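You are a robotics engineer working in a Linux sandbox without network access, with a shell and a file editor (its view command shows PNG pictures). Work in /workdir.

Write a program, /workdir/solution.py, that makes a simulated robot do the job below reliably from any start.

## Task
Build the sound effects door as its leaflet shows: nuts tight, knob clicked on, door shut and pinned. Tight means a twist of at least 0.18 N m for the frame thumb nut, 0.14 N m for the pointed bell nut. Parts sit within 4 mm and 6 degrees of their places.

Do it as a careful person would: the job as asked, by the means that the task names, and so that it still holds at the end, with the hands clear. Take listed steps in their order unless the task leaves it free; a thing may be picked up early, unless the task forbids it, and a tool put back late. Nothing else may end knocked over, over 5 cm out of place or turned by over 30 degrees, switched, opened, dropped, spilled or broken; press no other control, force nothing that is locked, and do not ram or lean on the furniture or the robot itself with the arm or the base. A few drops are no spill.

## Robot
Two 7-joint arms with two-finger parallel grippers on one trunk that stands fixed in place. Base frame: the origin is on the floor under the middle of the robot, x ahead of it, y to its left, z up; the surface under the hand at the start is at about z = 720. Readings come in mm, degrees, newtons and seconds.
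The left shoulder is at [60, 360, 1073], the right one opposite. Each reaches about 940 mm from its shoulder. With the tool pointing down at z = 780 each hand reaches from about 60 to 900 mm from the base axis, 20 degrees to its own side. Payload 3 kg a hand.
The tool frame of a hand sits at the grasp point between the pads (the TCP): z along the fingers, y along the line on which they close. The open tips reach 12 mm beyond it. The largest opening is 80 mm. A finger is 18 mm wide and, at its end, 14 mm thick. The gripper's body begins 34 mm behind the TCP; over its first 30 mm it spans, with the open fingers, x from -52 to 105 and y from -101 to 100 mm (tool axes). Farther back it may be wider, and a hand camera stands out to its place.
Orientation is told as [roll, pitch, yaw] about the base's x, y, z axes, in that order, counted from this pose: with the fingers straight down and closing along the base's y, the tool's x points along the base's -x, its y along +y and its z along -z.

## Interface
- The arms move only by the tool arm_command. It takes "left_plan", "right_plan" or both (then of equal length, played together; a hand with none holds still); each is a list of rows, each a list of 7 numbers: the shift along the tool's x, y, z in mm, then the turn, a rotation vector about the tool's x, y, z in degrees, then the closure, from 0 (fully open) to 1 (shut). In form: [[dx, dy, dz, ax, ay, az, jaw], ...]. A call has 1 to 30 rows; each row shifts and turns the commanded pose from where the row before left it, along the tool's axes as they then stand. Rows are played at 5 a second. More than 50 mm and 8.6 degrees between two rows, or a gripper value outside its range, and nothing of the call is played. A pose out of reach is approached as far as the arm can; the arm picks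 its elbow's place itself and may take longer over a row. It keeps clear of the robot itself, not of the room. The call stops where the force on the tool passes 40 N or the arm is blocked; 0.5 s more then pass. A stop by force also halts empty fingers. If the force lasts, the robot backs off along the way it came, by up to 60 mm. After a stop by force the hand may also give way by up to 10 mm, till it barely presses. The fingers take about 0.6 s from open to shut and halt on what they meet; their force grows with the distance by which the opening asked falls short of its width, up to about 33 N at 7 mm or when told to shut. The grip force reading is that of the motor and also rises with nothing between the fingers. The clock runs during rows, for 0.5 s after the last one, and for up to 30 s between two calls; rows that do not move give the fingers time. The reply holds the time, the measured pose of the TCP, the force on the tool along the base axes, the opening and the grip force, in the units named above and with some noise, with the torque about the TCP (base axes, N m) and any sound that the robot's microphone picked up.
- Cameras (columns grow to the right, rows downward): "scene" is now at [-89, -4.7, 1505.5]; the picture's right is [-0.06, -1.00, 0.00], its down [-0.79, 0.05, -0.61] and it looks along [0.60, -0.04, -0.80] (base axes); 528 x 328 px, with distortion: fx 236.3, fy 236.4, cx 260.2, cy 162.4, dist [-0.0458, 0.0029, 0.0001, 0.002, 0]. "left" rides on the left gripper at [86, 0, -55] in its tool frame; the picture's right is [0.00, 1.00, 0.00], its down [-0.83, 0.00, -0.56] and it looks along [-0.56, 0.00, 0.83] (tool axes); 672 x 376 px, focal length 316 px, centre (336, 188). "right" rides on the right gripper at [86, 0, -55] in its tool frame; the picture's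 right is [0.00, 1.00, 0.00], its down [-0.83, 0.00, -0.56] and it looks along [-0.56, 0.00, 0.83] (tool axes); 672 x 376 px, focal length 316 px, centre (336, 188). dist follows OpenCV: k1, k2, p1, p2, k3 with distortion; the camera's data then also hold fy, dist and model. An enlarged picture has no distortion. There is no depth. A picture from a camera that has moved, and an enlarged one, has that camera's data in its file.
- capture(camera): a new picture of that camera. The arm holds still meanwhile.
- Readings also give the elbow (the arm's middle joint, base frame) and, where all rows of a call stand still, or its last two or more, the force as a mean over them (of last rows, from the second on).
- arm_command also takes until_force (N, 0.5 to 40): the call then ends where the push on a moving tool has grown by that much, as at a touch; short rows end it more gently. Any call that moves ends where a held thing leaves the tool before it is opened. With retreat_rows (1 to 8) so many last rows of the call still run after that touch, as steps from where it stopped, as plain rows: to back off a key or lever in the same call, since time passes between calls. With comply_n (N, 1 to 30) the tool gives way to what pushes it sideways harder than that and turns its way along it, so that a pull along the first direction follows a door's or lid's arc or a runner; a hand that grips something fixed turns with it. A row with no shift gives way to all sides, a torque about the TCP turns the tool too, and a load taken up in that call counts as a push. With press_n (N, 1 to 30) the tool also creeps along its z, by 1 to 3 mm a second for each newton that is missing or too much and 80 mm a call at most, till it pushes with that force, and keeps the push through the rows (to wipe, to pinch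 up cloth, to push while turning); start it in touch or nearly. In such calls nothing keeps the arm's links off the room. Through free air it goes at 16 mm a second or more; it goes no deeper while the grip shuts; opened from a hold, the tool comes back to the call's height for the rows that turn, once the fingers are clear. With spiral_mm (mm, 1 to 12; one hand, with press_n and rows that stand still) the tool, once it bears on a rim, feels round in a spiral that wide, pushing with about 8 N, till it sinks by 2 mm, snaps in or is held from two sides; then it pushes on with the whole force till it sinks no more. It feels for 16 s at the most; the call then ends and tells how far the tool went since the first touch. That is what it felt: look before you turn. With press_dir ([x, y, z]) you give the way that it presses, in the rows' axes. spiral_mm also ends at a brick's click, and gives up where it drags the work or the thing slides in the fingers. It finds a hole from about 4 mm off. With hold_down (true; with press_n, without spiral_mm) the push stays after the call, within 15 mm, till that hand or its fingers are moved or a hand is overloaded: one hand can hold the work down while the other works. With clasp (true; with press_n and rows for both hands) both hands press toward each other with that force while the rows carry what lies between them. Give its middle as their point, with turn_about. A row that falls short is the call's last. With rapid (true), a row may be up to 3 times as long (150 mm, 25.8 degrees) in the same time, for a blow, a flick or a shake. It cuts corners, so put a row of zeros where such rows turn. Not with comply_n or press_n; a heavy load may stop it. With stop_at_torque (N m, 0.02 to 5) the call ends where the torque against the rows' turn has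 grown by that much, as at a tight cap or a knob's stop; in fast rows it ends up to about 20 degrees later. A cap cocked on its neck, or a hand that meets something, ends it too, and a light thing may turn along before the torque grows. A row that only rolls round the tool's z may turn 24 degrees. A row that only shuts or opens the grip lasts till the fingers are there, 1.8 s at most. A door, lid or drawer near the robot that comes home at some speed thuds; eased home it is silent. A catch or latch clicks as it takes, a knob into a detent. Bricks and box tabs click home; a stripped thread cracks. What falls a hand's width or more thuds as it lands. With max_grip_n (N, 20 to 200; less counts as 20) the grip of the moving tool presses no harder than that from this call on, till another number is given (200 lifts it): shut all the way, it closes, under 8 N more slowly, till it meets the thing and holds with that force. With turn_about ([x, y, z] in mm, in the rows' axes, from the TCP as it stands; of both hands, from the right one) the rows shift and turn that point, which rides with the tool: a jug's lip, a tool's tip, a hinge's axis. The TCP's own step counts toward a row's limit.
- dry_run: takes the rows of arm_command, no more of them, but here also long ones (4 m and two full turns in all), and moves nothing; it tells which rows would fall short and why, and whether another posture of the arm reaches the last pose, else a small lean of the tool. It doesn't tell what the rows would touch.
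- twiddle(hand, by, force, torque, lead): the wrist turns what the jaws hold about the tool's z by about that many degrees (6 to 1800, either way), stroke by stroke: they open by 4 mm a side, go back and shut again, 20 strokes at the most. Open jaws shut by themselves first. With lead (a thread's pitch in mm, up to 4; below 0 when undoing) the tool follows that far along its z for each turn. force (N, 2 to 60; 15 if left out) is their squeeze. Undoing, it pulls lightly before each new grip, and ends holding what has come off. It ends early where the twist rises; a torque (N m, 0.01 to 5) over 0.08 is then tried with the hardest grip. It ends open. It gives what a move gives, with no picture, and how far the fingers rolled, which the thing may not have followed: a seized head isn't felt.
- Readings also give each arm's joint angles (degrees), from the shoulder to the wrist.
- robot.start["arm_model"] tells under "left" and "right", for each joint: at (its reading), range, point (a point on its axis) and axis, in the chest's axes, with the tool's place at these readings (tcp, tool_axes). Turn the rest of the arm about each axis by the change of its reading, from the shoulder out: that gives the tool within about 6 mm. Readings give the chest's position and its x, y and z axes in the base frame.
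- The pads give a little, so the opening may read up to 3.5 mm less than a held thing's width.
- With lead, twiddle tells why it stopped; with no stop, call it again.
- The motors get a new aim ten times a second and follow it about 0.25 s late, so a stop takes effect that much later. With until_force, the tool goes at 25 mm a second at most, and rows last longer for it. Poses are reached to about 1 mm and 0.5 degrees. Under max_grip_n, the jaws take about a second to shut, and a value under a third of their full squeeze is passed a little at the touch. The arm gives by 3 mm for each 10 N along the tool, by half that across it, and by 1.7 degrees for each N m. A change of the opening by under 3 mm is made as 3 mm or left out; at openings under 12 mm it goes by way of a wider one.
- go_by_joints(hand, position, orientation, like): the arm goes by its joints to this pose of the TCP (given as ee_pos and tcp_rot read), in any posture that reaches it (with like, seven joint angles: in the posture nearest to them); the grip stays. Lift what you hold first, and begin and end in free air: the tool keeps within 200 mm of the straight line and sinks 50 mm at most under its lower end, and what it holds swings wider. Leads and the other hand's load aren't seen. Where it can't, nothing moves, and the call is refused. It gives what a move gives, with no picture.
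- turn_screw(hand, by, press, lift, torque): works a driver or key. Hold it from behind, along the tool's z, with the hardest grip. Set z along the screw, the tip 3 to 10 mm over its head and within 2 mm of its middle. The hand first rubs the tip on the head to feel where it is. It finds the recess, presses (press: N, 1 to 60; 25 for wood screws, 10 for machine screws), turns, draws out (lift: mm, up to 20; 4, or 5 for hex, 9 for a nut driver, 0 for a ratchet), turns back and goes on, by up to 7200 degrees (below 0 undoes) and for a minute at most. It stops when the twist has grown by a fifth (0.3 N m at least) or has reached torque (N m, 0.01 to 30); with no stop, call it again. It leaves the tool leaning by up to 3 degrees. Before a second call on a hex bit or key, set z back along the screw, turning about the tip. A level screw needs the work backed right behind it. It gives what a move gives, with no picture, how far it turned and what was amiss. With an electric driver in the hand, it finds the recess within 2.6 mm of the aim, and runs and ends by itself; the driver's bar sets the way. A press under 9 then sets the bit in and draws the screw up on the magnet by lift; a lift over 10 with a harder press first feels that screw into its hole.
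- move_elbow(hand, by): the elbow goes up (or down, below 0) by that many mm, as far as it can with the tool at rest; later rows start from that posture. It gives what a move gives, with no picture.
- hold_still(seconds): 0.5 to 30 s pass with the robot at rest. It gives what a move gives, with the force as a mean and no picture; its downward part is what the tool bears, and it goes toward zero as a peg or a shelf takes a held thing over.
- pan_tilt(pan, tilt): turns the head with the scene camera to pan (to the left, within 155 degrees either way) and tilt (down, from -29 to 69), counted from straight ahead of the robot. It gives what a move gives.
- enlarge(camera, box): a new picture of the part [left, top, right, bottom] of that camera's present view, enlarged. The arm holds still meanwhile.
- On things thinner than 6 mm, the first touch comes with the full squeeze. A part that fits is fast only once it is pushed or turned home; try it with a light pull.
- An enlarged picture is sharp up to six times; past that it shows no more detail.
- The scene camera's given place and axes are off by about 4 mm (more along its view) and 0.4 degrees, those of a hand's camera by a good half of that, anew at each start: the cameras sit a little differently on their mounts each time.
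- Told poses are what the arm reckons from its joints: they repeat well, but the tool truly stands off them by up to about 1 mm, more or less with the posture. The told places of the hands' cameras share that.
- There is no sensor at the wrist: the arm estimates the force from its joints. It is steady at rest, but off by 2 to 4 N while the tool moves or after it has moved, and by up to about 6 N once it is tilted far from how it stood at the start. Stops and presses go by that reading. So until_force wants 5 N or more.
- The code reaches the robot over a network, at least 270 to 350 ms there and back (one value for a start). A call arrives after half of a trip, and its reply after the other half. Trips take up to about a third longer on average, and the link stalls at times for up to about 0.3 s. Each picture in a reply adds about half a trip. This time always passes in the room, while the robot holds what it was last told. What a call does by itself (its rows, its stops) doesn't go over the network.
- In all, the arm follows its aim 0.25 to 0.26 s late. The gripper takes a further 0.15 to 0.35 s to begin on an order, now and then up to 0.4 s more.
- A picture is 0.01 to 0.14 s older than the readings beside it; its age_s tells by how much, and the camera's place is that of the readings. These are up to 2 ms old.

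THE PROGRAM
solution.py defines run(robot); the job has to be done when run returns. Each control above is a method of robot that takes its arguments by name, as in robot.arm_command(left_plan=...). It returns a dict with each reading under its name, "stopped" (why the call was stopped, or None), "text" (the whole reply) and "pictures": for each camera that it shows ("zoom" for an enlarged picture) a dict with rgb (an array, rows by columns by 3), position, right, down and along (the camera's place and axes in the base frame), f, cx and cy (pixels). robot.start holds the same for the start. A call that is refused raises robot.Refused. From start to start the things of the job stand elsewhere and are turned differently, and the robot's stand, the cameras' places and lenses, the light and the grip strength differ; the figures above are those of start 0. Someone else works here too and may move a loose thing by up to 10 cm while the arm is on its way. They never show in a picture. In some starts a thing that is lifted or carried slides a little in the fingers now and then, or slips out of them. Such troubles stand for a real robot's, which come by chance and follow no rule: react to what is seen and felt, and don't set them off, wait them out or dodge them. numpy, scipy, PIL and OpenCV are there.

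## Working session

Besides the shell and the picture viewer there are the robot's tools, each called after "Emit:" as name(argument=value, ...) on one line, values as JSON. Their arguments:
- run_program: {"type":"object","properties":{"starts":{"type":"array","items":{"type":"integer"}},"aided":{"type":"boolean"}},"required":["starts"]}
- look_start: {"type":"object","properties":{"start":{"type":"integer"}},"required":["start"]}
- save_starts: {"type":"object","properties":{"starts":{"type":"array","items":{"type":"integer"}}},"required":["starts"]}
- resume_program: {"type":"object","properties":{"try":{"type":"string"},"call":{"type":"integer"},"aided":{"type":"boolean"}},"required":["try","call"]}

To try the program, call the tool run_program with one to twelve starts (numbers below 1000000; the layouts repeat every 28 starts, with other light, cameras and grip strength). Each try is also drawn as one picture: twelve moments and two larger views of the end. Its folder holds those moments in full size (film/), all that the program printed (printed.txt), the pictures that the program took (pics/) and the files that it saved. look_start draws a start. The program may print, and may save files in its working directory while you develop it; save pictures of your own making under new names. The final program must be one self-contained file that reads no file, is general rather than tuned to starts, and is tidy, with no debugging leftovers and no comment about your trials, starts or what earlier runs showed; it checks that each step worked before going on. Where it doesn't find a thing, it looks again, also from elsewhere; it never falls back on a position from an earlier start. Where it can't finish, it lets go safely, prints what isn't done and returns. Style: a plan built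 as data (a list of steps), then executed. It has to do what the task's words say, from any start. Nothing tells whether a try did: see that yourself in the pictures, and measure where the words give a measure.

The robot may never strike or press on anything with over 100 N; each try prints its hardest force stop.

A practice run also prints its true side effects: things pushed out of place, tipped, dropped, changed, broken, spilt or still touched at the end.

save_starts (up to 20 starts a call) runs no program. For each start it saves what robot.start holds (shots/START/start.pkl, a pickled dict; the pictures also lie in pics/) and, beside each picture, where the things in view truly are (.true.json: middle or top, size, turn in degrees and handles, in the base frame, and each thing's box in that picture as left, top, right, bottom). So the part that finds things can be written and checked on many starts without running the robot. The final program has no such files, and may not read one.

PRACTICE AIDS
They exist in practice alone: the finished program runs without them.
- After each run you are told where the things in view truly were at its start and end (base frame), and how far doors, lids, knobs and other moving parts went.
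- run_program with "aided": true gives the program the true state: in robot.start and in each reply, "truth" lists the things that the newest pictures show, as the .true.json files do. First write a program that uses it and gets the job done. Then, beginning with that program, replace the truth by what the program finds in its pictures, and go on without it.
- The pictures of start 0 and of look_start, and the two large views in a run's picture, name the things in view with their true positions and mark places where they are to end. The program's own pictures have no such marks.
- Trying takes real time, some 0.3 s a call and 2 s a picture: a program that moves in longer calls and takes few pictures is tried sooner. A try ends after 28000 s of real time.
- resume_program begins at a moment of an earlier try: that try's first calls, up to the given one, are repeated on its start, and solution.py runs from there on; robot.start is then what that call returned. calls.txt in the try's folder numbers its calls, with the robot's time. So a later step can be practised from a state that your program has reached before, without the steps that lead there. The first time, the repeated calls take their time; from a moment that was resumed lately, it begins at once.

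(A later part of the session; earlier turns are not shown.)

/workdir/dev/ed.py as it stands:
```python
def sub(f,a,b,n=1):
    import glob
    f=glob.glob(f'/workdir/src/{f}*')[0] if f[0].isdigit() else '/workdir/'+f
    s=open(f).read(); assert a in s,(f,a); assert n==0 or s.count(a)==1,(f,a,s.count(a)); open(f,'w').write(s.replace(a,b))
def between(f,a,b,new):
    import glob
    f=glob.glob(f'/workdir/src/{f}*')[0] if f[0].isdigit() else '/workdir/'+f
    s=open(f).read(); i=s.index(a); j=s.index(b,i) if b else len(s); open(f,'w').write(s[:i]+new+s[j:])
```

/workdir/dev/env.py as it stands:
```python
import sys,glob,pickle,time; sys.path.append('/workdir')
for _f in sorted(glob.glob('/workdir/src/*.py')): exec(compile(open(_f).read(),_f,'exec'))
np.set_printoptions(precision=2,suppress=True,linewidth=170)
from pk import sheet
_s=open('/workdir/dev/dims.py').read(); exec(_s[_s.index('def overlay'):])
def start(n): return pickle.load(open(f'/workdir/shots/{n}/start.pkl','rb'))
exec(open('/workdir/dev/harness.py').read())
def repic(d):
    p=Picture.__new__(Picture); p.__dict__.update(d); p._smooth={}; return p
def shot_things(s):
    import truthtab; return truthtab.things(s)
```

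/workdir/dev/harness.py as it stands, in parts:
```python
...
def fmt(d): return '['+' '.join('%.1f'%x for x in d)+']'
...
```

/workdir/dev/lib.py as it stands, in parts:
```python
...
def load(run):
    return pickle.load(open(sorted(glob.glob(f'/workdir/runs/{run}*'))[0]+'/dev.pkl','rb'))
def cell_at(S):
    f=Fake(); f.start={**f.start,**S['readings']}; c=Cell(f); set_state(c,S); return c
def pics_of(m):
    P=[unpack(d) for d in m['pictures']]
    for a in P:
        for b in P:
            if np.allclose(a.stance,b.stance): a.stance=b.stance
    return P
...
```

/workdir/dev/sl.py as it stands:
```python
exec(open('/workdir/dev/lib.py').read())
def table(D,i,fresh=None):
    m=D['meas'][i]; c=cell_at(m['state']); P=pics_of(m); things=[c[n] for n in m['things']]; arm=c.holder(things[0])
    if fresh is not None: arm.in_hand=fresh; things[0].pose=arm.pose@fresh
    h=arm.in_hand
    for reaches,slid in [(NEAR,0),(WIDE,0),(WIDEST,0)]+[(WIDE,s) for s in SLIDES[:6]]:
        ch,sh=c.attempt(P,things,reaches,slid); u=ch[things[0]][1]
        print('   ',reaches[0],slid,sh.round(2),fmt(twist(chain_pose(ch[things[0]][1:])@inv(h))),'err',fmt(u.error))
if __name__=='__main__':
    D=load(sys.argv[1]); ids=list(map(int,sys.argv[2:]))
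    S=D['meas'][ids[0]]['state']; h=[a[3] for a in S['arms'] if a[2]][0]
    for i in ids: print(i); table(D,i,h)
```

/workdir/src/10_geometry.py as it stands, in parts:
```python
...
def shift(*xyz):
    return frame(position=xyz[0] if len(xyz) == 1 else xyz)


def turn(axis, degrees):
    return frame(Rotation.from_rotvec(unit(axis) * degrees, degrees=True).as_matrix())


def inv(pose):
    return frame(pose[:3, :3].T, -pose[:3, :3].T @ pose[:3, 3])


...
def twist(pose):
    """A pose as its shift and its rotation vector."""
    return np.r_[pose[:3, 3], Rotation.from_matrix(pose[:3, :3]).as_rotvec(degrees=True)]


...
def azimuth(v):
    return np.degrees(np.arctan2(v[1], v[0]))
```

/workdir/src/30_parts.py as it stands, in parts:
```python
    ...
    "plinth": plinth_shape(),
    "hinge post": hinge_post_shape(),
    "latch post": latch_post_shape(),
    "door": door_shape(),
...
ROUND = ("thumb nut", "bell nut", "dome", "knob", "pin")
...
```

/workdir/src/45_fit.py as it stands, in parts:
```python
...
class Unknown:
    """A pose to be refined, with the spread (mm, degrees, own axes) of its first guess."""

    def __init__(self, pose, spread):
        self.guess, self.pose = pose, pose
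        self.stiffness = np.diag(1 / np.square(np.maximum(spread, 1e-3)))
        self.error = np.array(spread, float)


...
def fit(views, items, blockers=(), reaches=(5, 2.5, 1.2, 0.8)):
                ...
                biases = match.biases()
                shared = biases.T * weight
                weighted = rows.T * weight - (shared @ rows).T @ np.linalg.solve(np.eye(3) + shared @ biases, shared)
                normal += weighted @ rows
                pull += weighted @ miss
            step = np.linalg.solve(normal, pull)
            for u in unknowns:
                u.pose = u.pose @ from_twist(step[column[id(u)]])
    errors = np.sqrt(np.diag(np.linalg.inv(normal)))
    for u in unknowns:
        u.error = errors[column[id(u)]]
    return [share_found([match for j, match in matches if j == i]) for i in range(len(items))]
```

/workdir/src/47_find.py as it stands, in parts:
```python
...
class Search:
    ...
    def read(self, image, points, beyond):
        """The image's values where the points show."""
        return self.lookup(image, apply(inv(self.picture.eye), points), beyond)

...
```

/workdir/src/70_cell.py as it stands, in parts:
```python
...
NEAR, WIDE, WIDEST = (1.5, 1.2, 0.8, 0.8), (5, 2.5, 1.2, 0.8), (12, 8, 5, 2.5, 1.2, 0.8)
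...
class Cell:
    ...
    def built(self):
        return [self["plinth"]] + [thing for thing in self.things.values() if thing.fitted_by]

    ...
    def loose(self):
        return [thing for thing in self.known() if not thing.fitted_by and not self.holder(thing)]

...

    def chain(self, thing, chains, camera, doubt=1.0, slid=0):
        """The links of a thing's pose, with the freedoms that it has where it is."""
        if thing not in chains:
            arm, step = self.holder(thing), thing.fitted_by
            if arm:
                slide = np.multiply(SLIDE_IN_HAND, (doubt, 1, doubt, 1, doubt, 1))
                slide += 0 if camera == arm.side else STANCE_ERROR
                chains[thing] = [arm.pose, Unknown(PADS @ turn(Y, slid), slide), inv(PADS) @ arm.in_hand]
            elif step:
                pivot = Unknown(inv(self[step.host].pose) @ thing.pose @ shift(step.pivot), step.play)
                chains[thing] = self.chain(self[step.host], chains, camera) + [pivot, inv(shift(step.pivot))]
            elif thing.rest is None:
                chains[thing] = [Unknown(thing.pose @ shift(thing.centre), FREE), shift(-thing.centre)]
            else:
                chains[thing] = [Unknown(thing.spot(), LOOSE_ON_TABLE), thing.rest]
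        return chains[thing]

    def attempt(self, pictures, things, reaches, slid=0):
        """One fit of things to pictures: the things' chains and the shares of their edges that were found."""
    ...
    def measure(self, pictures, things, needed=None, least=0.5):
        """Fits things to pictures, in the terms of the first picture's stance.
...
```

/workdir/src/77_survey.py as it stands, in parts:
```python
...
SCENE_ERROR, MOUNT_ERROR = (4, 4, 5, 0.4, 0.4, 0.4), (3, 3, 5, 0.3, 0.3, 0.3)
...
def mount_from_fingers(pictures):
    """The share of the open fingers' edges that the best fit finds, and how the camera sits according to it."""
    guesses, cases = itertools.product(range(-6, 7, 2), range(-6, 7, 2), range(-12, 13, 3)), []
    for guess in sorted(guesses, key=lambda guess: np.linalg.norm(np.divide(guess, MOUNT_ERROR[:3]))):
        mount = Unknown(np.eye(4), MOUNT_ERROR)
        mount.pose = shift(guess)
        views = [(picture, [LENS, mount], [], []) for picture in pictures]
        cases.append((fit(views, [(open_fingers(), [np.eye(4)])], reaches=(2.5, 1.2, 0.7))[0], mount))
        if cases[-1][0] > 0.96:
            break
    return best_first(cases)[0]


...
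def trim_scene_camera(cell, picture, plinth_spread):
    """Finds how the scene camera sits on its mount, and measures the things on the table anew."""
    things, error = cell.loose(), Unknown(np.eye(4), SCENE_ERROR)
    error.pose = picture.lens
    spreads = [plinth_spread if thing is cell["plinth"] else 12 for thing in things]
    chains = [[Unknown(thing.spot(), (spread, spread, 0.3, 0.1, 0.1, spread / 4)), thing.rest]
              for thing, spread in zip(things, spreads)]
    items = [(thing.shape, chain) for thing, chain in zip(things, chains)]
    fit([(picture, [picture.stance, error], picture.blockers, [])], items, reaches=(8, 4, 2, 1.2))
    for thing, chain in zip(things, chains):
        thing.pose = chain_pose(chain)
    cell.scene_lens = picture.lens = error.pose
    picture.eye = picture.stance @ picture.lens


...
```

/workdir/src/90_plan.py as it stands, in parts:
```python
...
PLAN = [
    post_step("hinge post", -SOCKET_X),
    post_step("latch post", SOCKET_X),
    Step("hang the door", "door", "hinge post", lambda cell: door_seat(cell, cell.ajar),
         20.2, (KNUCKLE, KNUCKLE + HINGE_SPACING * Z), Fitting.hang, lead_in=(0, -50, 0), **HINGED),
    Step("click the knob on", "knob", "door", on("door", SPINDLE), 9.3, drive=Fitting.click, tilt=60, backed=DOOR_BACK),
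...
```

```bash
cd /workdir && cat > /tmp/e.py <<'EOF'
exec(open('/workdir/dev/ed.py').read())
sub('70','''                pivot = Unknown(inv(self[step.host].pose) @ thing.pose @ shift(step.pivot), step.play)
                chains[thing] = self.chain(self[step.host], chains, camera) + [pivot, inv(shift(step.pivot))]
''','''                chains[thing] = self.chain(self[step.host], chains, camera) + [self.pivot(thing), inv(shift(step.pivot))]
''')
sub('70','''    def chain(self, thing''','''    def pivot(self, thing):
        """The unknown pose of a fitted part's pivot on its host; after its step it is expected right on its seat."""
        step, to_host = thing.fitted_by, inv(self[thing.fitted_by.host].pose)
        pose, seat = (to_host @ whole @ shift(step.pivot) for whole in (thing.pose, step.seat(self)))
        if step not in self.done:
            return Unknown(pose, step.play)
        spin = azimuth((inv(seat) @ pose)[:2, 0])
        spin = spin if thing.kind in ROUND + ("door",) else 180 * round(spin / 180)
        return Unknown(seat @ turn(Z, spin), np.multiply(step.play, (1, 1, 0.25, 1, 1, 1)), pose)

    def chain(self, thing''')
sub('45','''    """A pose to be refined, with the spread (mm, degrees, own axes) of its first guess."""

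    def __init__(self, pose, spread):
        self.guess, self.pose = pose, pose
        self.stiffness = np.diag(1 / np.square(np.maximum(spread, 1e-3)))
        self.error = np.array(spread, float)
''','''    """A pose to be refined: a guess, its spread (mm, degrees, own axes) and where else the refining may begin."""

    def __init__(self, guess, spread, begin=None):
        self.guess, self.pose = guess, guess if begin is None else begin
        self.stiffness = np.diag(1 / np.square(np.maximum(spread, 1e-3)))
''')
sub('45','''    errors = np.sqrt(np.diag(np.linalg.inv(normal)))
    for u in unknowns:
        u.error = errors[column[id(u)]]
''','')
sub('77','''        mount = Unknown(np.eye(4), MOUNT_ERROR)
        mount.pose = shift(guess)
''','''        mount = Unknown(np.eye(4), MOUNT_ERROR, shift(guess))
''')
sub('77','''    things, error = cell.loose(), Unknown(np.eye(4), SCENE_ERROR)
    error.pose = picture.lens
''','''    things, error = cell.loose(), Unknown(np.eye(4), SCENE_ERROR, picture.lens)
''')
sub('dev/sl.py',",'err',fmt(u.error)","")
EOF
grep -n "\.error" src/*; python3 /tmp/e.py; cat > dev/replay.py <<'EOF'
# re-runs the measurements on the frame with the present code, carrying the built things' poses along
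exec(open('/workdir/dev/lib.py').read())
D=load(sys.argv[1]); rel={}
for i,m in enumerate(D['meas']):
    if 'plinth' not in m['things'] or i<int(sys.argv[2]): continue
    c=cell_at(m['state'])
    for t in c.built()[1:]:
        if t.name in rel and t.fitted_by in c.done and t.name!='door': t.pose=c['plinth'].pose@rel[t.name]
    things=[c[n] for n in m['things']]; c.measure(pics_of(m),things,least=0); ch,sh=c.attempt(pics_of(m),things,NEAR)
    rel={t.name:inv(c['plinth'].pose)@t.pose for t in c.built()[1:]}
    print(i,m['things'][0],*[fmt(twist(inv(PLAN[k].seat(c))@c[n].pose)) for k,n in enumerate(('hinge post','latch post'))],sh[[m['things'].index(n) for n in('hinge post','latch post')]],'%.2f was %.2f'%(sh.mean(),m['shares'].mean()),flush=True)
EOF
python3 dev/replay.py 031_start15 24 | head -24; grep -n "plinth [01]\.[0-9]* \[" runs/031_start1/log.txt | sed 's/| door.*//; s/| latch.*//; s/| hinge.*//' | cut -c1-140; grep "^==\|Trouble" runs/031_start1/log.txt | cut -c1-100
```

```text
src/45_fit.py:11:        self.error = np.array(spread, float)
src/45_fit.py:130:        u.error = errors[column[id(u)]]
24 knob [-0.0 0.2 0.1 -0.2 0.4 -0.6] [-0.3 -0.1 -0.0 -0.2 -0.1 0.2] [0.69 0.56] 0.73 was 0.88
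25 knob [-0.7 0.1 -1.2 -0.3 0.6 -0.9] [-0.2 0.1 -1.2 -0.2 0.1 0.3] [0.7 0.8] 0.77 was 0.81
26 knob [-0.1 -0.1 0.2 -0.0 0.7 -0.9] [-0.0 0.0 -0.0 -0.4 0.0 0.3] [0.56 0.59] 0.62 was 0.87
28 plinth [-0.0 0.1 0.2 -0.0 0.3 -0.2] [-0.2 -0.0 0.2 -0.1 -0.3 -0.7] [0.8 0.9] 0.86 was 0.87
34 pin [-0.1 -0.5 -0.2 -0.0 0.4 -0.3] [-0.3 -0.0 0.4 -0.1 -0.1 -0.4] [0.69 0.71] 0.75 was 0.79
35 pin [-0.0 -0.5 0.3 0.0 0.4 -0.2] [-0.1 0.1 0.2 0.1 -0.3 0.2] [0.9  0.65] 0.78 was 0.81
36 pin [0.1 0.1 0.4 0.1 0.4 -0.2] [-0.2 -0.0 0.1 0.0 -0.1 0.1] [0.81 0.67] 0.79 was 0.78
39 lintel [0.1 -0.0 0.1 -0.2 0.5 0.0] [-0.1 0.1 -0.1 -0.2 0.2 -0.2] [0.86 0.86] 0.85 was 0.84
40 lintel [0.3 0.1 0.2 -0.1 0.5 -0.1] [0.1 0.2 0.1 -0.2 0.1 -0.8] [0.63 0.7 ] 0.69 was 0.84
41 lintel [0.2 -0.0 0.4 -0.1 0.5 -0.1] [0.1 -0.0 0.0 -0.2 0.1 -0.5] [0.54 0.59] 0.65 was 0.80
42 plinth [-0.0 0.0 0.0 -0.1 0.2 -0.1] [-0.2 0.0 0.2 0.1 -0.2 -0.2] [0.74 0.83] 0.86 was 0.85
45 lintel [-0.1 0.3 -0.2 -0.5 0.5 -0.2] [-0.0 0.4 0.1 -0.1 0.1 -0.5] [0.82 0.9 ] 0.83 was 0.83
46 lintel [0.3 0.0 0.2 -0.3 0.5 -0.1] [-0.1 0.3 -0.1 -0.2 0.1 -0.7] [0.63 0.71] 0.70 was 0.87
47 lintel [-0.2 -0.1 0.1 -0.2 0.7 0.2] [-0.0 0.1 0.1 -0.2 0.2 -1.0] [0.73 0.6 ] 0.72 was 0.81
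50 first nut [-0.0 -0.1 -0.1 0.1 0.8 -0.8] [-0.0 0.0 -0.0 -0.3 -0.5 -0.0] [0.82 0.2 ] 0.59 was 0.57
51 first nut [0.1 0.1 0.2 0.3 0.6 -0.5] [-0.0 0.0 0.0 -0.1 -0.5 0.0] [0.84 0.2 ] 0.60 was 0.59
52 first nut [0.1 -0.2 0.1 0.1 0.0 0.3] [-0.0 0.6 -0.2 -0.1 0.3 -3.1] [0.87 0.71] 0.87 was 0.81
54 plinth [-0.0 -0.0 0.1 -0.0 -0.2 -0.2] [-0.1 0.0 0.2 0.1 -0.1 -0.0] [0.78 0.82] 0.88 was 0.85
57 second nut [0.2 -0.1 0.4 0.2 0.2 -0.6] [0.1 0.0 0.2 0.1 0.1 -0.5] [0.87 0.87] 0.89 was 0.83
59 plinth [-0.0 -0.0 0.1 -0.1 -0.2 -0.2] [-0.2 0.0 0.2 0.1 -0.1 -0.2] [0.8  0.84] 0.89 was 0.84
60 second nut [0.1 -0.1 0.2 0.2 0.2 -0.5] [-0.1 0.1 0.2 0.1 0.1 -0.1] [0.85 0.9 ] 0.90 was 0.87
61 second nut [0.2 -0.2 0.2 0.1 0.1 -0.3] [-0.1 0.0 0.0 -0.0 0.1 -0.2] [0.84 0.87] 0.89 was 0.86
62 second nut [-0.0 -0.3 -0.0 0.2 -0.1 1.4] [-0.4 -0.0 -0.1 0.1 -0.4 -1.4] [0.6  0.88] 0.61 was 0.64
63 plinth [-0.1 0.0 0.1 0.1 -0.1 -0.2] [-0.2 -0.1 0.1 0.3 -0.3 -0.4] [0.82 0.8 ] 0.87 was 0.85
86:  [306] m37 l6 door* 0.90 | plinth 0.96 [3.2 -1.2 -0.2 0.1 0.0 0.6] 
101:  [381] m44 l1 plinth 0.95 [0.3 1.9 -0.4 0.0 0.1 0.2] 
102:  [389] m45 l1 plinth 1.00 [1.1 -1.7 0.1 -0.0 0.1 0.9] 
110:  [417] m48 s1 plinth 0.97 [1.0 -1.1 -0.4 -0.0 -0.0 0.1] 
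[116] Trouble with the step 'put the dome on': the left arm was stopped: stopped in row 9 (left hand
== recover 116 call 116 t=304 cpu=195 mem=426
== fit hinge post call 168 t=399 cpu=227 mem=426
== fit latch post call 228 t=565 cpu=249 mem=426
== fit door call 282 t=693 cpu=255 mem=426
== fit knob call 320 t=772 cpu=262 mem=426
== shut door call 374 t=890 cpu=278 mem=426
== fit pin call 389 t=933 cpu=280 mem=426
[404] Trouble with the step 'pin the door': the right arm was stopped: stopped in row 4 (right hand)
== recover 404 call 404 t=970 cpu=283 mem=426
[464] Trouble with the step 'pin the door': the left arm was stopped: stopped in row 15 (left hand):
== recover 464 call 464 t=1096 cpu=297 mem=454
== fit lintel call 553 t=1258 cpu=319 mem=455
== fit first nut call 591 t=1350 cpu=331 mem=455
== fit second nut call 627 t=1567 cpu=337 mem=455
== fit dome call 666 t=1797 cpu=343 mem=455
== fit bell nut call 707 t=1896 cpu=354 mem=455
[718] Trouble with the step 'tighten the bell nut': the left arm was stopped: stopped in row 8 (left
== recover 718 call 718 t=1918 cpu=355 mem=455
== end call 826 t=2310 cpu=421 mem=472Traceback (most recent call last):
  File "/workdir/dev/replay.py", line 11, in <module>
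    print(i,m['things'][0],*[fmt(twist(inv(PLAN[k].seat(c))@c[n].pose)) for k,n in enumerate(('hinge post','latch post'))],sh[[m['things'].index(n) for n in('hinge post','latch post')]],'%.2f was %.2f'%(sh.mean(),m['shares'].mean()),flush=True)
    ~~~~~^^^^^^^^^^^^^^^^^^^^^^^^^^^^^^^^^^^^^^^^^^^^^^^^^^^^^^^^^^^^^^^^^^^^^^^^^^^^^^^^^^^^^^^^^^^^^^^^^^^^^^^^^^^^^^^^^^^^^^^^^^^^^^^^^^^^^^^^^^^^^^^^^^^^^^^^^^^^^^^^^^^^^^^^^^^^^^^^^^^^^^^^^^^^^^^^^^^^^^^^^^^^^^^^^^^^^^^^^^^^^^^^^^^^^^^^^^^
BrokenPipeError: [Errno 32] Broken pipe
Exception ignored on flushing sys.stdout:
BrokenPipeError: [Errno 32] Broken pipe
```

```bash
cd /workdir && ls && wc -l src/* && cat build.sh
```

```text
__pycache__
build.sh
dev
dev.pkl
log.txt
mont.py
pics
pk.py
runs
shots
solution.py
src
src_bak_a
src_bak_b
src_bak_c
src_bak_d
src_bak_e
src_bak_f
start0
truthtab.py
v
    16 src/00_head.py
    79 src/10_geometry.py
   151 src/20_shapes.py
   201 src/30_parts.py
    74 src/40_picture.py
   128 src/45_fit.py
   233 src/47_find.py
   197 src/50_kinematics.py
   127 src/55_grips.py
   243 src/60_arm.py
   169 src/70_cell.py
   348 src/75_choice.py
   261 src/77_survey.py
   281 src/80_skills.py
   128 src/85_actions.py
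    66 src/90_plan.py
    94 src/95_run.py
  2796 total
#!/bin/bash
cd /workdir; cat src/*.py > solution.py
if [ "$1" == "dev" ]; then shift; cat dev/harness.py "$@" >> solution.py; fi
python3 -m py_compile solution.py; python3 -m pyflakes solution.py 2>/dev/null | grep -v "redefinition\|imported but" | head
```

```bash
cd /workdir && cat src/00_head.py src/10_geometry.py src/20_shapes.py src/30_parts.py
```

```text
"""Builds the sound effects door as its leaflet shows.

Lengths are in mm and angles in degrees; poses are 4x4 matrices in the base frame.
Seen from the front of the finished door, a part's x points right, y back and z up.
"""
import contextlib
import functools
import itertools
from dataclasses import dataclass

import cv2
import numpy as np
from scipy.sparse.csgraph import dijkstra
from scipy.spatial import cKDTree
from scipy.spatial.transform import Rotation


# ---------------------------------------------------------------- geometry

X, Y, Z = np.eye(3)
TABLE_Z = 720.0
TOOL_DOWN = np.diag([-1.0, 1.0, -1.0, 1.0])
CHANCE = np.random.default_rng(0)


def unit(v):
    v = np.asarray(v, float)
    return v / np.maximum(np.linalg.norm(v, axis=-1, keepdims=True), 1e-12)


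def dot(a, b):
    return np.einsum("...i,...i->...", a, b)


def frame(rotation=np.eye(3), position=(0, 0, 0)):
    pose = np.zeros(np.shape(rotation)[:-2] + (4, 4))
    pose[..., :3, :3], pose[..., :3, 3], pose[..., 3, 3] = rotation, position, 1
    return pose


def shift(*xyz):
    return frame(position=xyz[0] if len(xyz) == 1 else xyz)


def turn(axis, degrees):
    return frame(Rotation.from_rotvec(unit(axis) * degrees, degrees=True).as_matrix())


def inv(pose):
    return frame(pose[:3, :3].T, -pose[:3, :3].T @ pose[:3, 3])


def apply(pose, points):
    return np.asarray(points, float) @ pose[:3, :3].T + pose[:3, 3]


def apply_each(poses, points):
    """The points as each of many poses places them."""
    return np.float32(points) @ np.float32(poses[:, :3, :3].transpose(0, 2, 1)) + np.float32(poses[:, None, :3, 3])


def twist(pose):
    """A pose as its shift and its rotation vector."""
    return np.r_[pose[:3, 3], Rotation.from_matrix(pose[:3, :3]).as_rotvec(degrees=True)]


def from_twist(six):
    return frame(Rotation.from_rotvec(six[..., 3:], degrees=True).as_matrix(), six[..., :3])


def gap(a, b):
    """The distance and the angle between two poses."""
    step = twist(inv(a) @ b)
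    return np.linalg.norm(step[:3]), np.linalg.norm(step[3:])


def angle_between(a, b):
    return np.degrees(np.arccos(np.clip(dot(unit(a), unit(b)), -1, 1)))


def align(a, b):
    """The smallest turn that takes direction a to direction b."""
    axis = np.cross(a, b)
    if np.linalg.norm(axis) < 1e-9:
        axis = np.cross(a, X if abs(unit(a)[0]) < 0.9 else Y)
    return turn(axis, angle_between(a, b))


def heading(degrees):
    return np.array([np.cos(np.radians(degrees)), np.sin(np.radians(degrees)), 0.0])


def azimuth(v):
    return np.degrees(np.arctan2(v[1], v[0]))


# ---------------------------------------------------------------- shapes


class Shape:
    """A rigid thing made of boxes, turned bodies and flat outlines.

    An edge sample holds its point, its tangent, the normals of the two faces that
    meet there, the radius by which it is rounded and whether it shows as a crease.
    A solid holds its pose, its half size and whether it is round about its z.
    """

    PITCH = 0.8

    def __init__(self):
        self.edges = np.zeros((0, 14))
        self.cones = []
        self.solids = []

    def _add(self, points, tangents, normal1, normal2, rounding, crease):
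        columns = [points, tangents, normal1, normal2, [rounding, crease]]
        rows = [np.broadcast_to(c, (len(points), np.shape(c)[-1])) for c in columns]
        self.edges = np.vstack([self.edges, np.hstack(rows)])

    def line(self, a, b, normal1, normal2, rounding=0.0, crease=1.0):
        length = np.linalg.norm(b - a)
        if length > 2.0:
            along = np.arange(0.8, length - 0.7, self.PITCH)[:, None]
            self._add(a + along * unit(b - a), unit(b - a), normal1, normal2, rounding, crease)
        return self

    def box(self, low, high, rounding=0.0, at=np.eye(4), edges=True):
        low, high = np.array(low, float), np.array(high, float)
        pose, half = at @ shift((low + high) / 2), (high - low) / 2
        self.solids.append((pose, half, False))
        axes, inner = pose[:3, :3].T, half - rounding
        for i, s, t in itertools.product(range(3 if edges else 0), (-1, 1), (-1, 1)):
            j, k = (i + 1) % 3, (i + 2) % 3
            middle = pose[:3, 3] + s * inner[j] * axes[j] + t * inner[k] * axes[k]
            self.line(middle - inner[i] * axes[i], middle + inner[i] * axes[i],
                      s * axes[j], t * axes[k], rounding, 0.4 if rounding else 1.0)
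        return self

    def outline(self, low, high):
        """A flat rectangle that faces up or to the front."""
        low, high = np.array(low, float), np.array(high, float)
        normal = Z if low[2] == high[2] else -Y
        across = (high - low) * X
        corners = [low, low + across, high, high - across]
        for a, b in zip(corners, corners[1:] + corners[:1]):
            self.line(a, b, normal, normal)
        return self

    def ring(self, radius, height, normal1=(0, 1), normal2=(0, 1), at=np.eye(4), crease=1.0):
        """A circle round the z of at; the normals are given as (outward, upward)."""
        angles = np.linspace(0, 2 * np.pi, int(2 * np.pi * radius / self.PITCH) + 6, endpoint=False)
        out = np.c_[np.cos(angles), np.sin(angles), 0 * angles] @ at[:3, :3].T
        axis = at[:3, 2]
        self._add(at[:3, 3] + radius * out + height * axis, np.cross(axis, out),
                  normal1[0] * out + normal1[1] * axis, normal2[0] * out + normal2[1] * axis, 0.0, crease)
        return self

    def lathe(self, profile, at=np.eye(4)):
        """A turned body; its profile of (radius, height) runs from the bottom up."""
        profile = np.array(profile, float)
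        steps = np.diff(profile, axis=0)
        normals = [(0, -1), *unit(np.c_[steps[:, 1], -steps[:, 0]]), (0, 1)]
        for (radius, height), below, above in zip(profile, normals, normals[1:]):
            self.ring(radius, height, below, above, at, float(angle_between(below, above) > 55))
        for a, b, normal in zip(profile, profile[1:], normals[1:]):
            if b[1] - a[1] > 0.4:
                self.cones.append((at, a, b, normal))
                radius = (a[0] + b[0]) / 2
                half = np.array([radius, radius, (b[1] - a[1]) / 2])
                self.solids.append((at @ shift(0, 0, (a[1] + b[1]) / 2), half, True))
        return self

    def contour(self, eye):
        """Points, tangents, outward directions and weights of the edges that face the eye."""
        point, tangent, normal1, normal2 = (self.edges[:, i:i + 3] for i in (0, 3, 6, 9))
        sight = unit(eye - point)
        facing1, facing2 = dot(normal1, sight), dot(normal2, sight)
        crease = (facing1 > 0) & (facing2 > 0)
        across = unit(np.cross(tangent, sight))
        across *= np.where(dot(across, normal1 + normal2) < 0, -1, 1)[:, None]
        point = point + self.edges[:, 12:13] * np.where(crease[:, None], unit(normal1 + normal2), across)
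        weight = np.where(crease, self.edges[:, 13], 1.0) * (np.maximum(facing1, facing2) > 0.05)
        weight = weight * (np.abs(dot(tangent, sight)) < 0.97)
        found = [np.c_[point, tangent, weight][weight > 0]]
        for at, a, b, normal in self.cones:
            local = apply(inv(at), eye)
            cosine = (normal @ a - normal[1] * local[2]) / max(normal[0] * np.hypot(*local[:2]), 1e-9)
            length = np.linalg.norm(b - a)
            if abs(cosine) < 0.97 and length > 1.5:
                along = np.arange(0.5, length - 0.4, self.PITCH)[:, None] / length
                for side in (-1, 1):
                    out = heading(azimuth(local) + side * np.degrees(np.arccos(cosine)))
                    ends = apply(at, [a[0] * out + a[1] * Z, b[0] * out + b[1] * Z])
                    run = ends[1] - ends[0]
                    found.append(np.c_[ends[0] + along * run, along * 0 + unit(run), along * 0 + 1])
        found = np.vstack(found)
        return found[:, :3], found[:, 3:6], found[:, 6]

    def placed(self, pose):
        return [(pose @ at, half, is_round) for at, half, is_round in self.solids]


def skin(solids, spacing=5.0):
    """Points all over the surfaces of some solids."""
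    found = [np.zeros((0, 3))]
    for pose, half, is_round in solids:
        ticks = [np.linspace(-h, h, int(2 * h / spacing) + 2) for h in half]
        grid = np.stack(np.meshgrid(*ticks), axis=-1).reshape(-1, 3)
        grid = grid[np.any(np.abs(grid) >= half - 1e-6, axis=1)]
        if is_round:
            grid[:, :2] = unit(grid[:, :2]) * np.abs(grid[:, :2]).max(axis=1, keepdims=True)
        found.append(apply(pose, grid))
    return np.vstack(found)


def distance_to(local, half, is_round):
    """The distance of points, given in a solid's own axes, from that solid (below 0 inside)."""
    over = np.abs(local) - half
    if is_round:
        over = np.stack([np.hypot(local[..., 0], local[..., 1]) - half[0], over[..., 2]], axis=-1)
    return np.linalg.norm(np.maximum(over, 0), axis=-1) + np.minimum(over.max(axis=-1), 0)


def hidden(points, eye, solids, grown=-0.45):
    """Which points a solid hides from the eye."""
    blocked = np.zeros(len(points), bool)
    rays = points - eye
    lengths = np.linalg.norm(rays, axis=1)
    for pose, half, is_round in solids:
        half = np.maximum(half + grown, 0.05)
        to_solid = pose[:3, 3] - eye
        near = np.flatnonzero(to_solid @ to_solid - (rays @ to_solid / lengths) ** 2 < half @ half)
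        if not len(near):
            continue
        origin, ray = apply(inv(pose), eye), rays[near] @ pose[:3, :3] + 1e-9
        first, second = (-half - origin) / ray, (half - origin) / ray
        enter, leave = np.minimum(first, second), np.maximum(first, second)
        if is_round:
            a, b = dot(ray[:, :2], ray[:, :2]), ray[:, :2] @ origin[:2]
            square = b * b - a * (origin[:2] @ origin[:2] - half[0] ** 2)
            root = np.sqrt(np.maximum(square, 0))
            enter[:, :2], leave[:, :2] = ((-b - root) / a)[:, None], ((-b + root) / a)[:, None]
        enter, leave = enter.max(axis=1), leave.min(axis=1)
        blocked[near] |= (enter < leave) & (enter > 0) & (enter < 1)
    return blocked


# ---------------------------------------------------------------- the kit

SOCKET_X, SOCKET_Y = 70.0, 16.1
PLINTH_HEIGHT, POST_HEIGHT, TENON_LENGTH, STUD_TOP = 40.0, 165.2, 32.0, 195.2
PINTLE = np.array([6.0, -22.5, 23.8])
KNUCKLE = np.array([-63.3, -14.55, 20.15])
HINGE_SPACING = 94.35
LATCH_EYE = np.array([-4.0, -27.9, 96.15])
HASP_EYE = np.array([66.35, -19.95, 101.5])
SPINDLE = shift(30.8, -7.85, 58.15) @ turn(X, 90)
DOOR_BACK = 13.85
DOOR_HEIGHT, LINTEL_HEIGHT, PILLAR_TOP, BELL_STUD_TOP = 157.0, 17.8, 39.3, 53.0
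PIN_SHANK, PIN_LENGTH = 26.1, 42.0
DOME_SEAT, DOME_HEIGHT = 23.0, 18.4
LEAFLET_PAGE = shift(0, -94.2, 0) @ turn(X, -28.8)


def plinth_shape():
    shape = Shape().box((-115, -62.5, -38), (115, 62.5, 0), 1.4).outline((-45.1, -52.05, 0.5), (45.1, -21.9, 0.5))
    for x in (-SOCKET_X, SOCKET_X):
        shape.outline((x - 10, SOCKET_Y - 10, 0), (x + 10, SOCKET_Y + 10, 0))
    return shape


def post_shape():
    shape = Shape().box((-14, -14, 0), (14, 14, POST_HEIGHT), 1.0)
    shape.box((-9.9, -9.9, -TENON_LENGTH), (9.9, 9.9, 1), 1.0)
    return shape.lathe([(2.9, POST_HEIGHT), (2.9, STUD_TOP - 1.5), (1.7, STUD_TOP)])


def hinge_post_shape():
    shape = post_shape()
    for low, tip in ((0, 20.2), (HINGE_SPACING, 15.2)):
        at = shift(PINTLE + low * Z)
        shape.box((-13, 7.15, -17), (6.9, 8.5, -0.9), at=at).box((-5.8, -4.9, -6.75), (5.8, 8.5, 0), 0.5, at)
        shape.lathe([(2.5, 0), (2.5, tip - 2), (1.3, tip)], at)
    return shape


def latch_post_shape():
    shape = post_shape().box((-23.1, -0.8, 3.8), (-13, 7, 161.4), 0.7).box((-13, -15, 74.3), (6.8, -14, 96.1))
    at = shift(LATCH_EYE)
    return shape.lathe([(7.75, -8.1), (7.75, 0)], at).ring(4.7, 0, at=at)


def door_shape():
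    shape = Shape().box((-52.6, -6, 0), (52.6, 6, DOOR_HEIGHT), 0.7)
    for low in (0, HINGE_SPACING):
        at = shift(KNUCKLE + low * Z)
        shape.lathe([(6.2, 0), (6.2, 11)], at).ring(3.4, 11, at=at).box((13.3, 6.55, 0.8), (44.1, 9, 11.6), at=at)
    at = shift(HASP_EYE)
    shape.lathe([(7.8, -7), (7.8, 0)], at).ring(4.6, 0, at=at).box((26.7, -8, 92), (52, -5, 103.5))
    return shape.lathe([(11, -2.8), (11, 0)], SPINDLE).lathe([(2.75, 0), (2.75, 8.3), (1.75, 9.3)], SPINDLE)


def lintel_shape():
    shape = Shape().box((-98, -14, 0), (98, 14, LINTEL_HEIGHT))
    for x in (-SOCKET_X, SOCKET_X):
        shape.ring(3.8, LINTEL_HEIGHT, at=shift(x, 0, 0))
    shape.lathe([(6.8, LINTEL_HEIGHT), (6.8, PILLAR_TOP - 1), (5.8, PILLAR_TOP)])
    return shape.lathe([(3, PILLAR_TOP), (3, BELL_STUD_TOP - 1.5), (2, BELL_STUD_TOP)]).ring(2, BELL_STUD_TOP)


def dome_shape():
    shape = Shape().lathe([(25, 0), (25, 9.2), (21.1, 14.8), (11.9, 18.4)]).ring(25, 9.2, (1, 0), (0.8, 0.6))
    return shape.ring(11.9, 18.4).ring(3.1, 18.4, crease=2.0)


def rest_shape():
    shape = Shape().box((-40, -30, 0), (40, 30, 7.2), 0.7)
    return shape.box((-40, -16.6, 7), (40, -6.85, 23.6), 0.7).box((-40, 6.85, 7), (40, 16.6, 23.6), 0.7)


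def leaflet_shape():
    shape = Shape().box((-210, 0, 0), (210, 2, 300), at=LEAFLET_PAGE).box((65, -0.1, 12), (190, 0, 81), at=LEAFLET_PAGE)
    return shape.box((-200, 0, 0), (200, 2, 262), at=shift(0, 94, 0) @ turn(X, 10), edges=False)


SHAPES = {
    "plinth": plinth_shape(),
    "hinge post": hinge_post_shape(),
    "latch post": latch_post_shape(),
    "door": door_shape(),
    "lintel": lintel_shape(),
    "thumb nut": Shape().lathe([(7.7, 0), (7.7, 4.2)]).lathe([(12.9, 4.2), (12.9, 15)]).ring(3.05, 15),
    "bell nut": Shape().lathe([(10.75, 0), (10.75, 14.2), (6.7, 20.4), (0.9, 23.5)]),
    "dome": dome_shape(),
    "knob": Shape().lathe([(7.9, 0), (7.9, 12)]).lathe([(10, 12), (13.45, 13.7), (13.45, 22.5), (12.9, 23.8),
                                                        (8.2, 26.5)]),
    "pin": Shape().lathe([(1.4, 0), (2.95, 4), (2.95, PIN_SHANK)]).lathe([(6.87, PIN_SHANK), (6.87, 40.7),
                                                                          (5.6, PIN_LENGTH)]),
    "door rest": rest_shape(),
    "pin block": Shape().box((-18, -18, 0), (18, 18, 30), 1.0).outline((-3.3, -3.3, 30), (3.3, 3.3, 30)),
    "leaflet": leaflet_shape(),
}
ROUND = ("thumb nut", "bell nut", "dome", "knob", "pin")


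def resting(kind, up):
    """A part's pose over the spot of the table on which it rests with this direction up."""
    turned, edges = align(up, Z), SHAPES[kind].edges
    points = apply(turned, np.vstack([edges[:, :3] + edges[:, 12:13] * edges[:, i:i + 3] for i in (6, 9)]))
    low, high = points.min(axis=0), points.max(axis=0)
    return shift(-(low[0] + high[0]) / 2, -(low[1] + high[1]) / 2, -low[2]) @ turned


def on_table(x, y, yaw):
    return shift(x, y, TABLE_Z) @ turn(Z, yaw)


STABLE_UPS = {  # the directions that can point up as a part lies on a level top, the usual one first
    "hinge post": (-Y, X, -X, (0.69, 0.72, 0)),
    "latch post": (-Y, -X, (0.93, 0.36, 0), (0, 0.98, 0.21)),
    "door": (-Y, (0.05, 1, 0)),
    "lintel": (Z, Y, (0.34, 0, -0.94)),
    "thumb nut": (Z, -Z, X),
    "bell nut": (Z, X, (0.84, 0, -0.55)),
    "dome": (Z, -Z),
    "knob": (Z, -Z, X, (0.93, 0, 0.38)),
    "pin": (X, -Z),
}
RESTS = {kind: [resting(kind, up) for up in ups] for kind, ups in STABLE_UPS.items()}
LAID_OUT = ({kind: RESTS.get(kind, [np.eye(4)])[0] for kind in SHAPES}
            | {"plinth": shift(0, 0, PLINTH_HEIGHT), "door": shift(0, 0, 8)})


class Thing:
    """A part of the kit, or something that stands beside it."""

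    def __init__(self, name, kind):
        self.name, self.kind, self.shape = name, kind, SHAPES[kind]
        self.skin = skin(self.shape.solids, 10.0 if kind == "leaflet" else 4.0)
        self.size, self.centre = np.ptp(self.skin, axis=0).max(), self.skin.mean(axis=0)
        spins = 12 if kind in ROUND else {"lintel": 2, "pin block": 4}.get(kind, 1)
        self.symmetries = np.array([turn(Z, 360 * i / spins) for i in range(spins)])
        self.pose, self.rest = None, LAID_OUT[kind]
        self.last_seen = None
        self.fitted_by = None   # the step in which it was put in its place
        self.handy = False      # whether it lies where it can well be fitted from
        self.fast = False       # whether it has been clicked on or turned tight
        self.faint = False      # whether it was once missed although it lay where it was thought to

    def body(self):
        """Some points within its painted body."""
        if self.kind == "leaflet":
            page = itertools.product(range(-200, 201, 40), [0], range(8, 190, 30))
            return apply(LEAFLET_PAGE, [(x, y, z) for x, y, z in page if x < 50 or z > 90])
        cores = [(at, np.maximum(half - 1.5, 0.1), is_round) for at, half, is_round in self.shape.solids if half[0] > 5]
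        return np.random.default_rng(0).permutation(skin(cores, 3.0))[:60]

    def surround(self, rest):
        """Points round it at which the table shows as it rests on a spot."""
        if self.kind == "leaflet":
            beside = [(x, 0, z) for x in (-222, 222) for z in range(20, 150, 30)]
            return apply(LEAFLET_PAGE, beside + [(x, 0, -12) for x in range(-200, 201, 30)])
        outward = np.array([heading(side) for side in range(0, 360, 15)])
        outline = apply(rest, self.skin) * (1, 1, 0)
        rim = outline[np.argmax(outline @ outward.T, axis=0)] + 8 * outward
        lengths = np.r_[0, np.cumsum(np.linalg.norm(np.roll(rim, -1, axis=0) - rim, axis=1))]
        evenly = np.linspace(0, lengths[-1], 25)[:-1]
        return np.transpose([np.interp(evenly, lengths, [*axis, axis[0]]) for axis in rim.T])

    def lose(self):
        self.last_seen, self.pose, self.fitted_by, self.handy = self.middle(), None, None, False

    def spot(self):
        """The spot of the table on which it rests."""
        ground = self.pose @ inv(self.rest)
        return on_table(*ground[:2, 3], azimuth(ground[:3, 0]))

    def rest_as_it_is(self):
        """Takes it to be loose, and to rest in its present pose on whatever is under it."""
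        if self.kind in ROUND:
            self.pose = self.pose @ turn(Z, azimuth(self.pose[2]))
        self.fitted_by, self.rest = None, inv(on_table(*self.middle()[:2], 0)) @ self.pose

    def spin(self, symmetry):
        """Counts its axes anew; it stays as it is."""
        self.pose, self.rest = self.pose @ symmetry, self.rest @ symmetry

    def yaws(self, rest, step):
        """The turns about the vertical that make a difference to it as it rests."""
        if abs(rest[2, 2]) < 0.99:
            return np.arange(0, 360, step)
        return np.arange(0, 360 / len(self.symmetries), 90 if self.kind in ROUND else step)

    @property
    def firm(self):
        """Whether it stays where it is when a part falls against it."""
        return self.kind not in RESTS or bool(self.fitted_by)

    def solids(self):
        return self.shape.placed(self.pose)

    def points(self):
        return apply(self.pose, self.skin)

    def middle(self):
        return apply(self.pose, self.centre)
```

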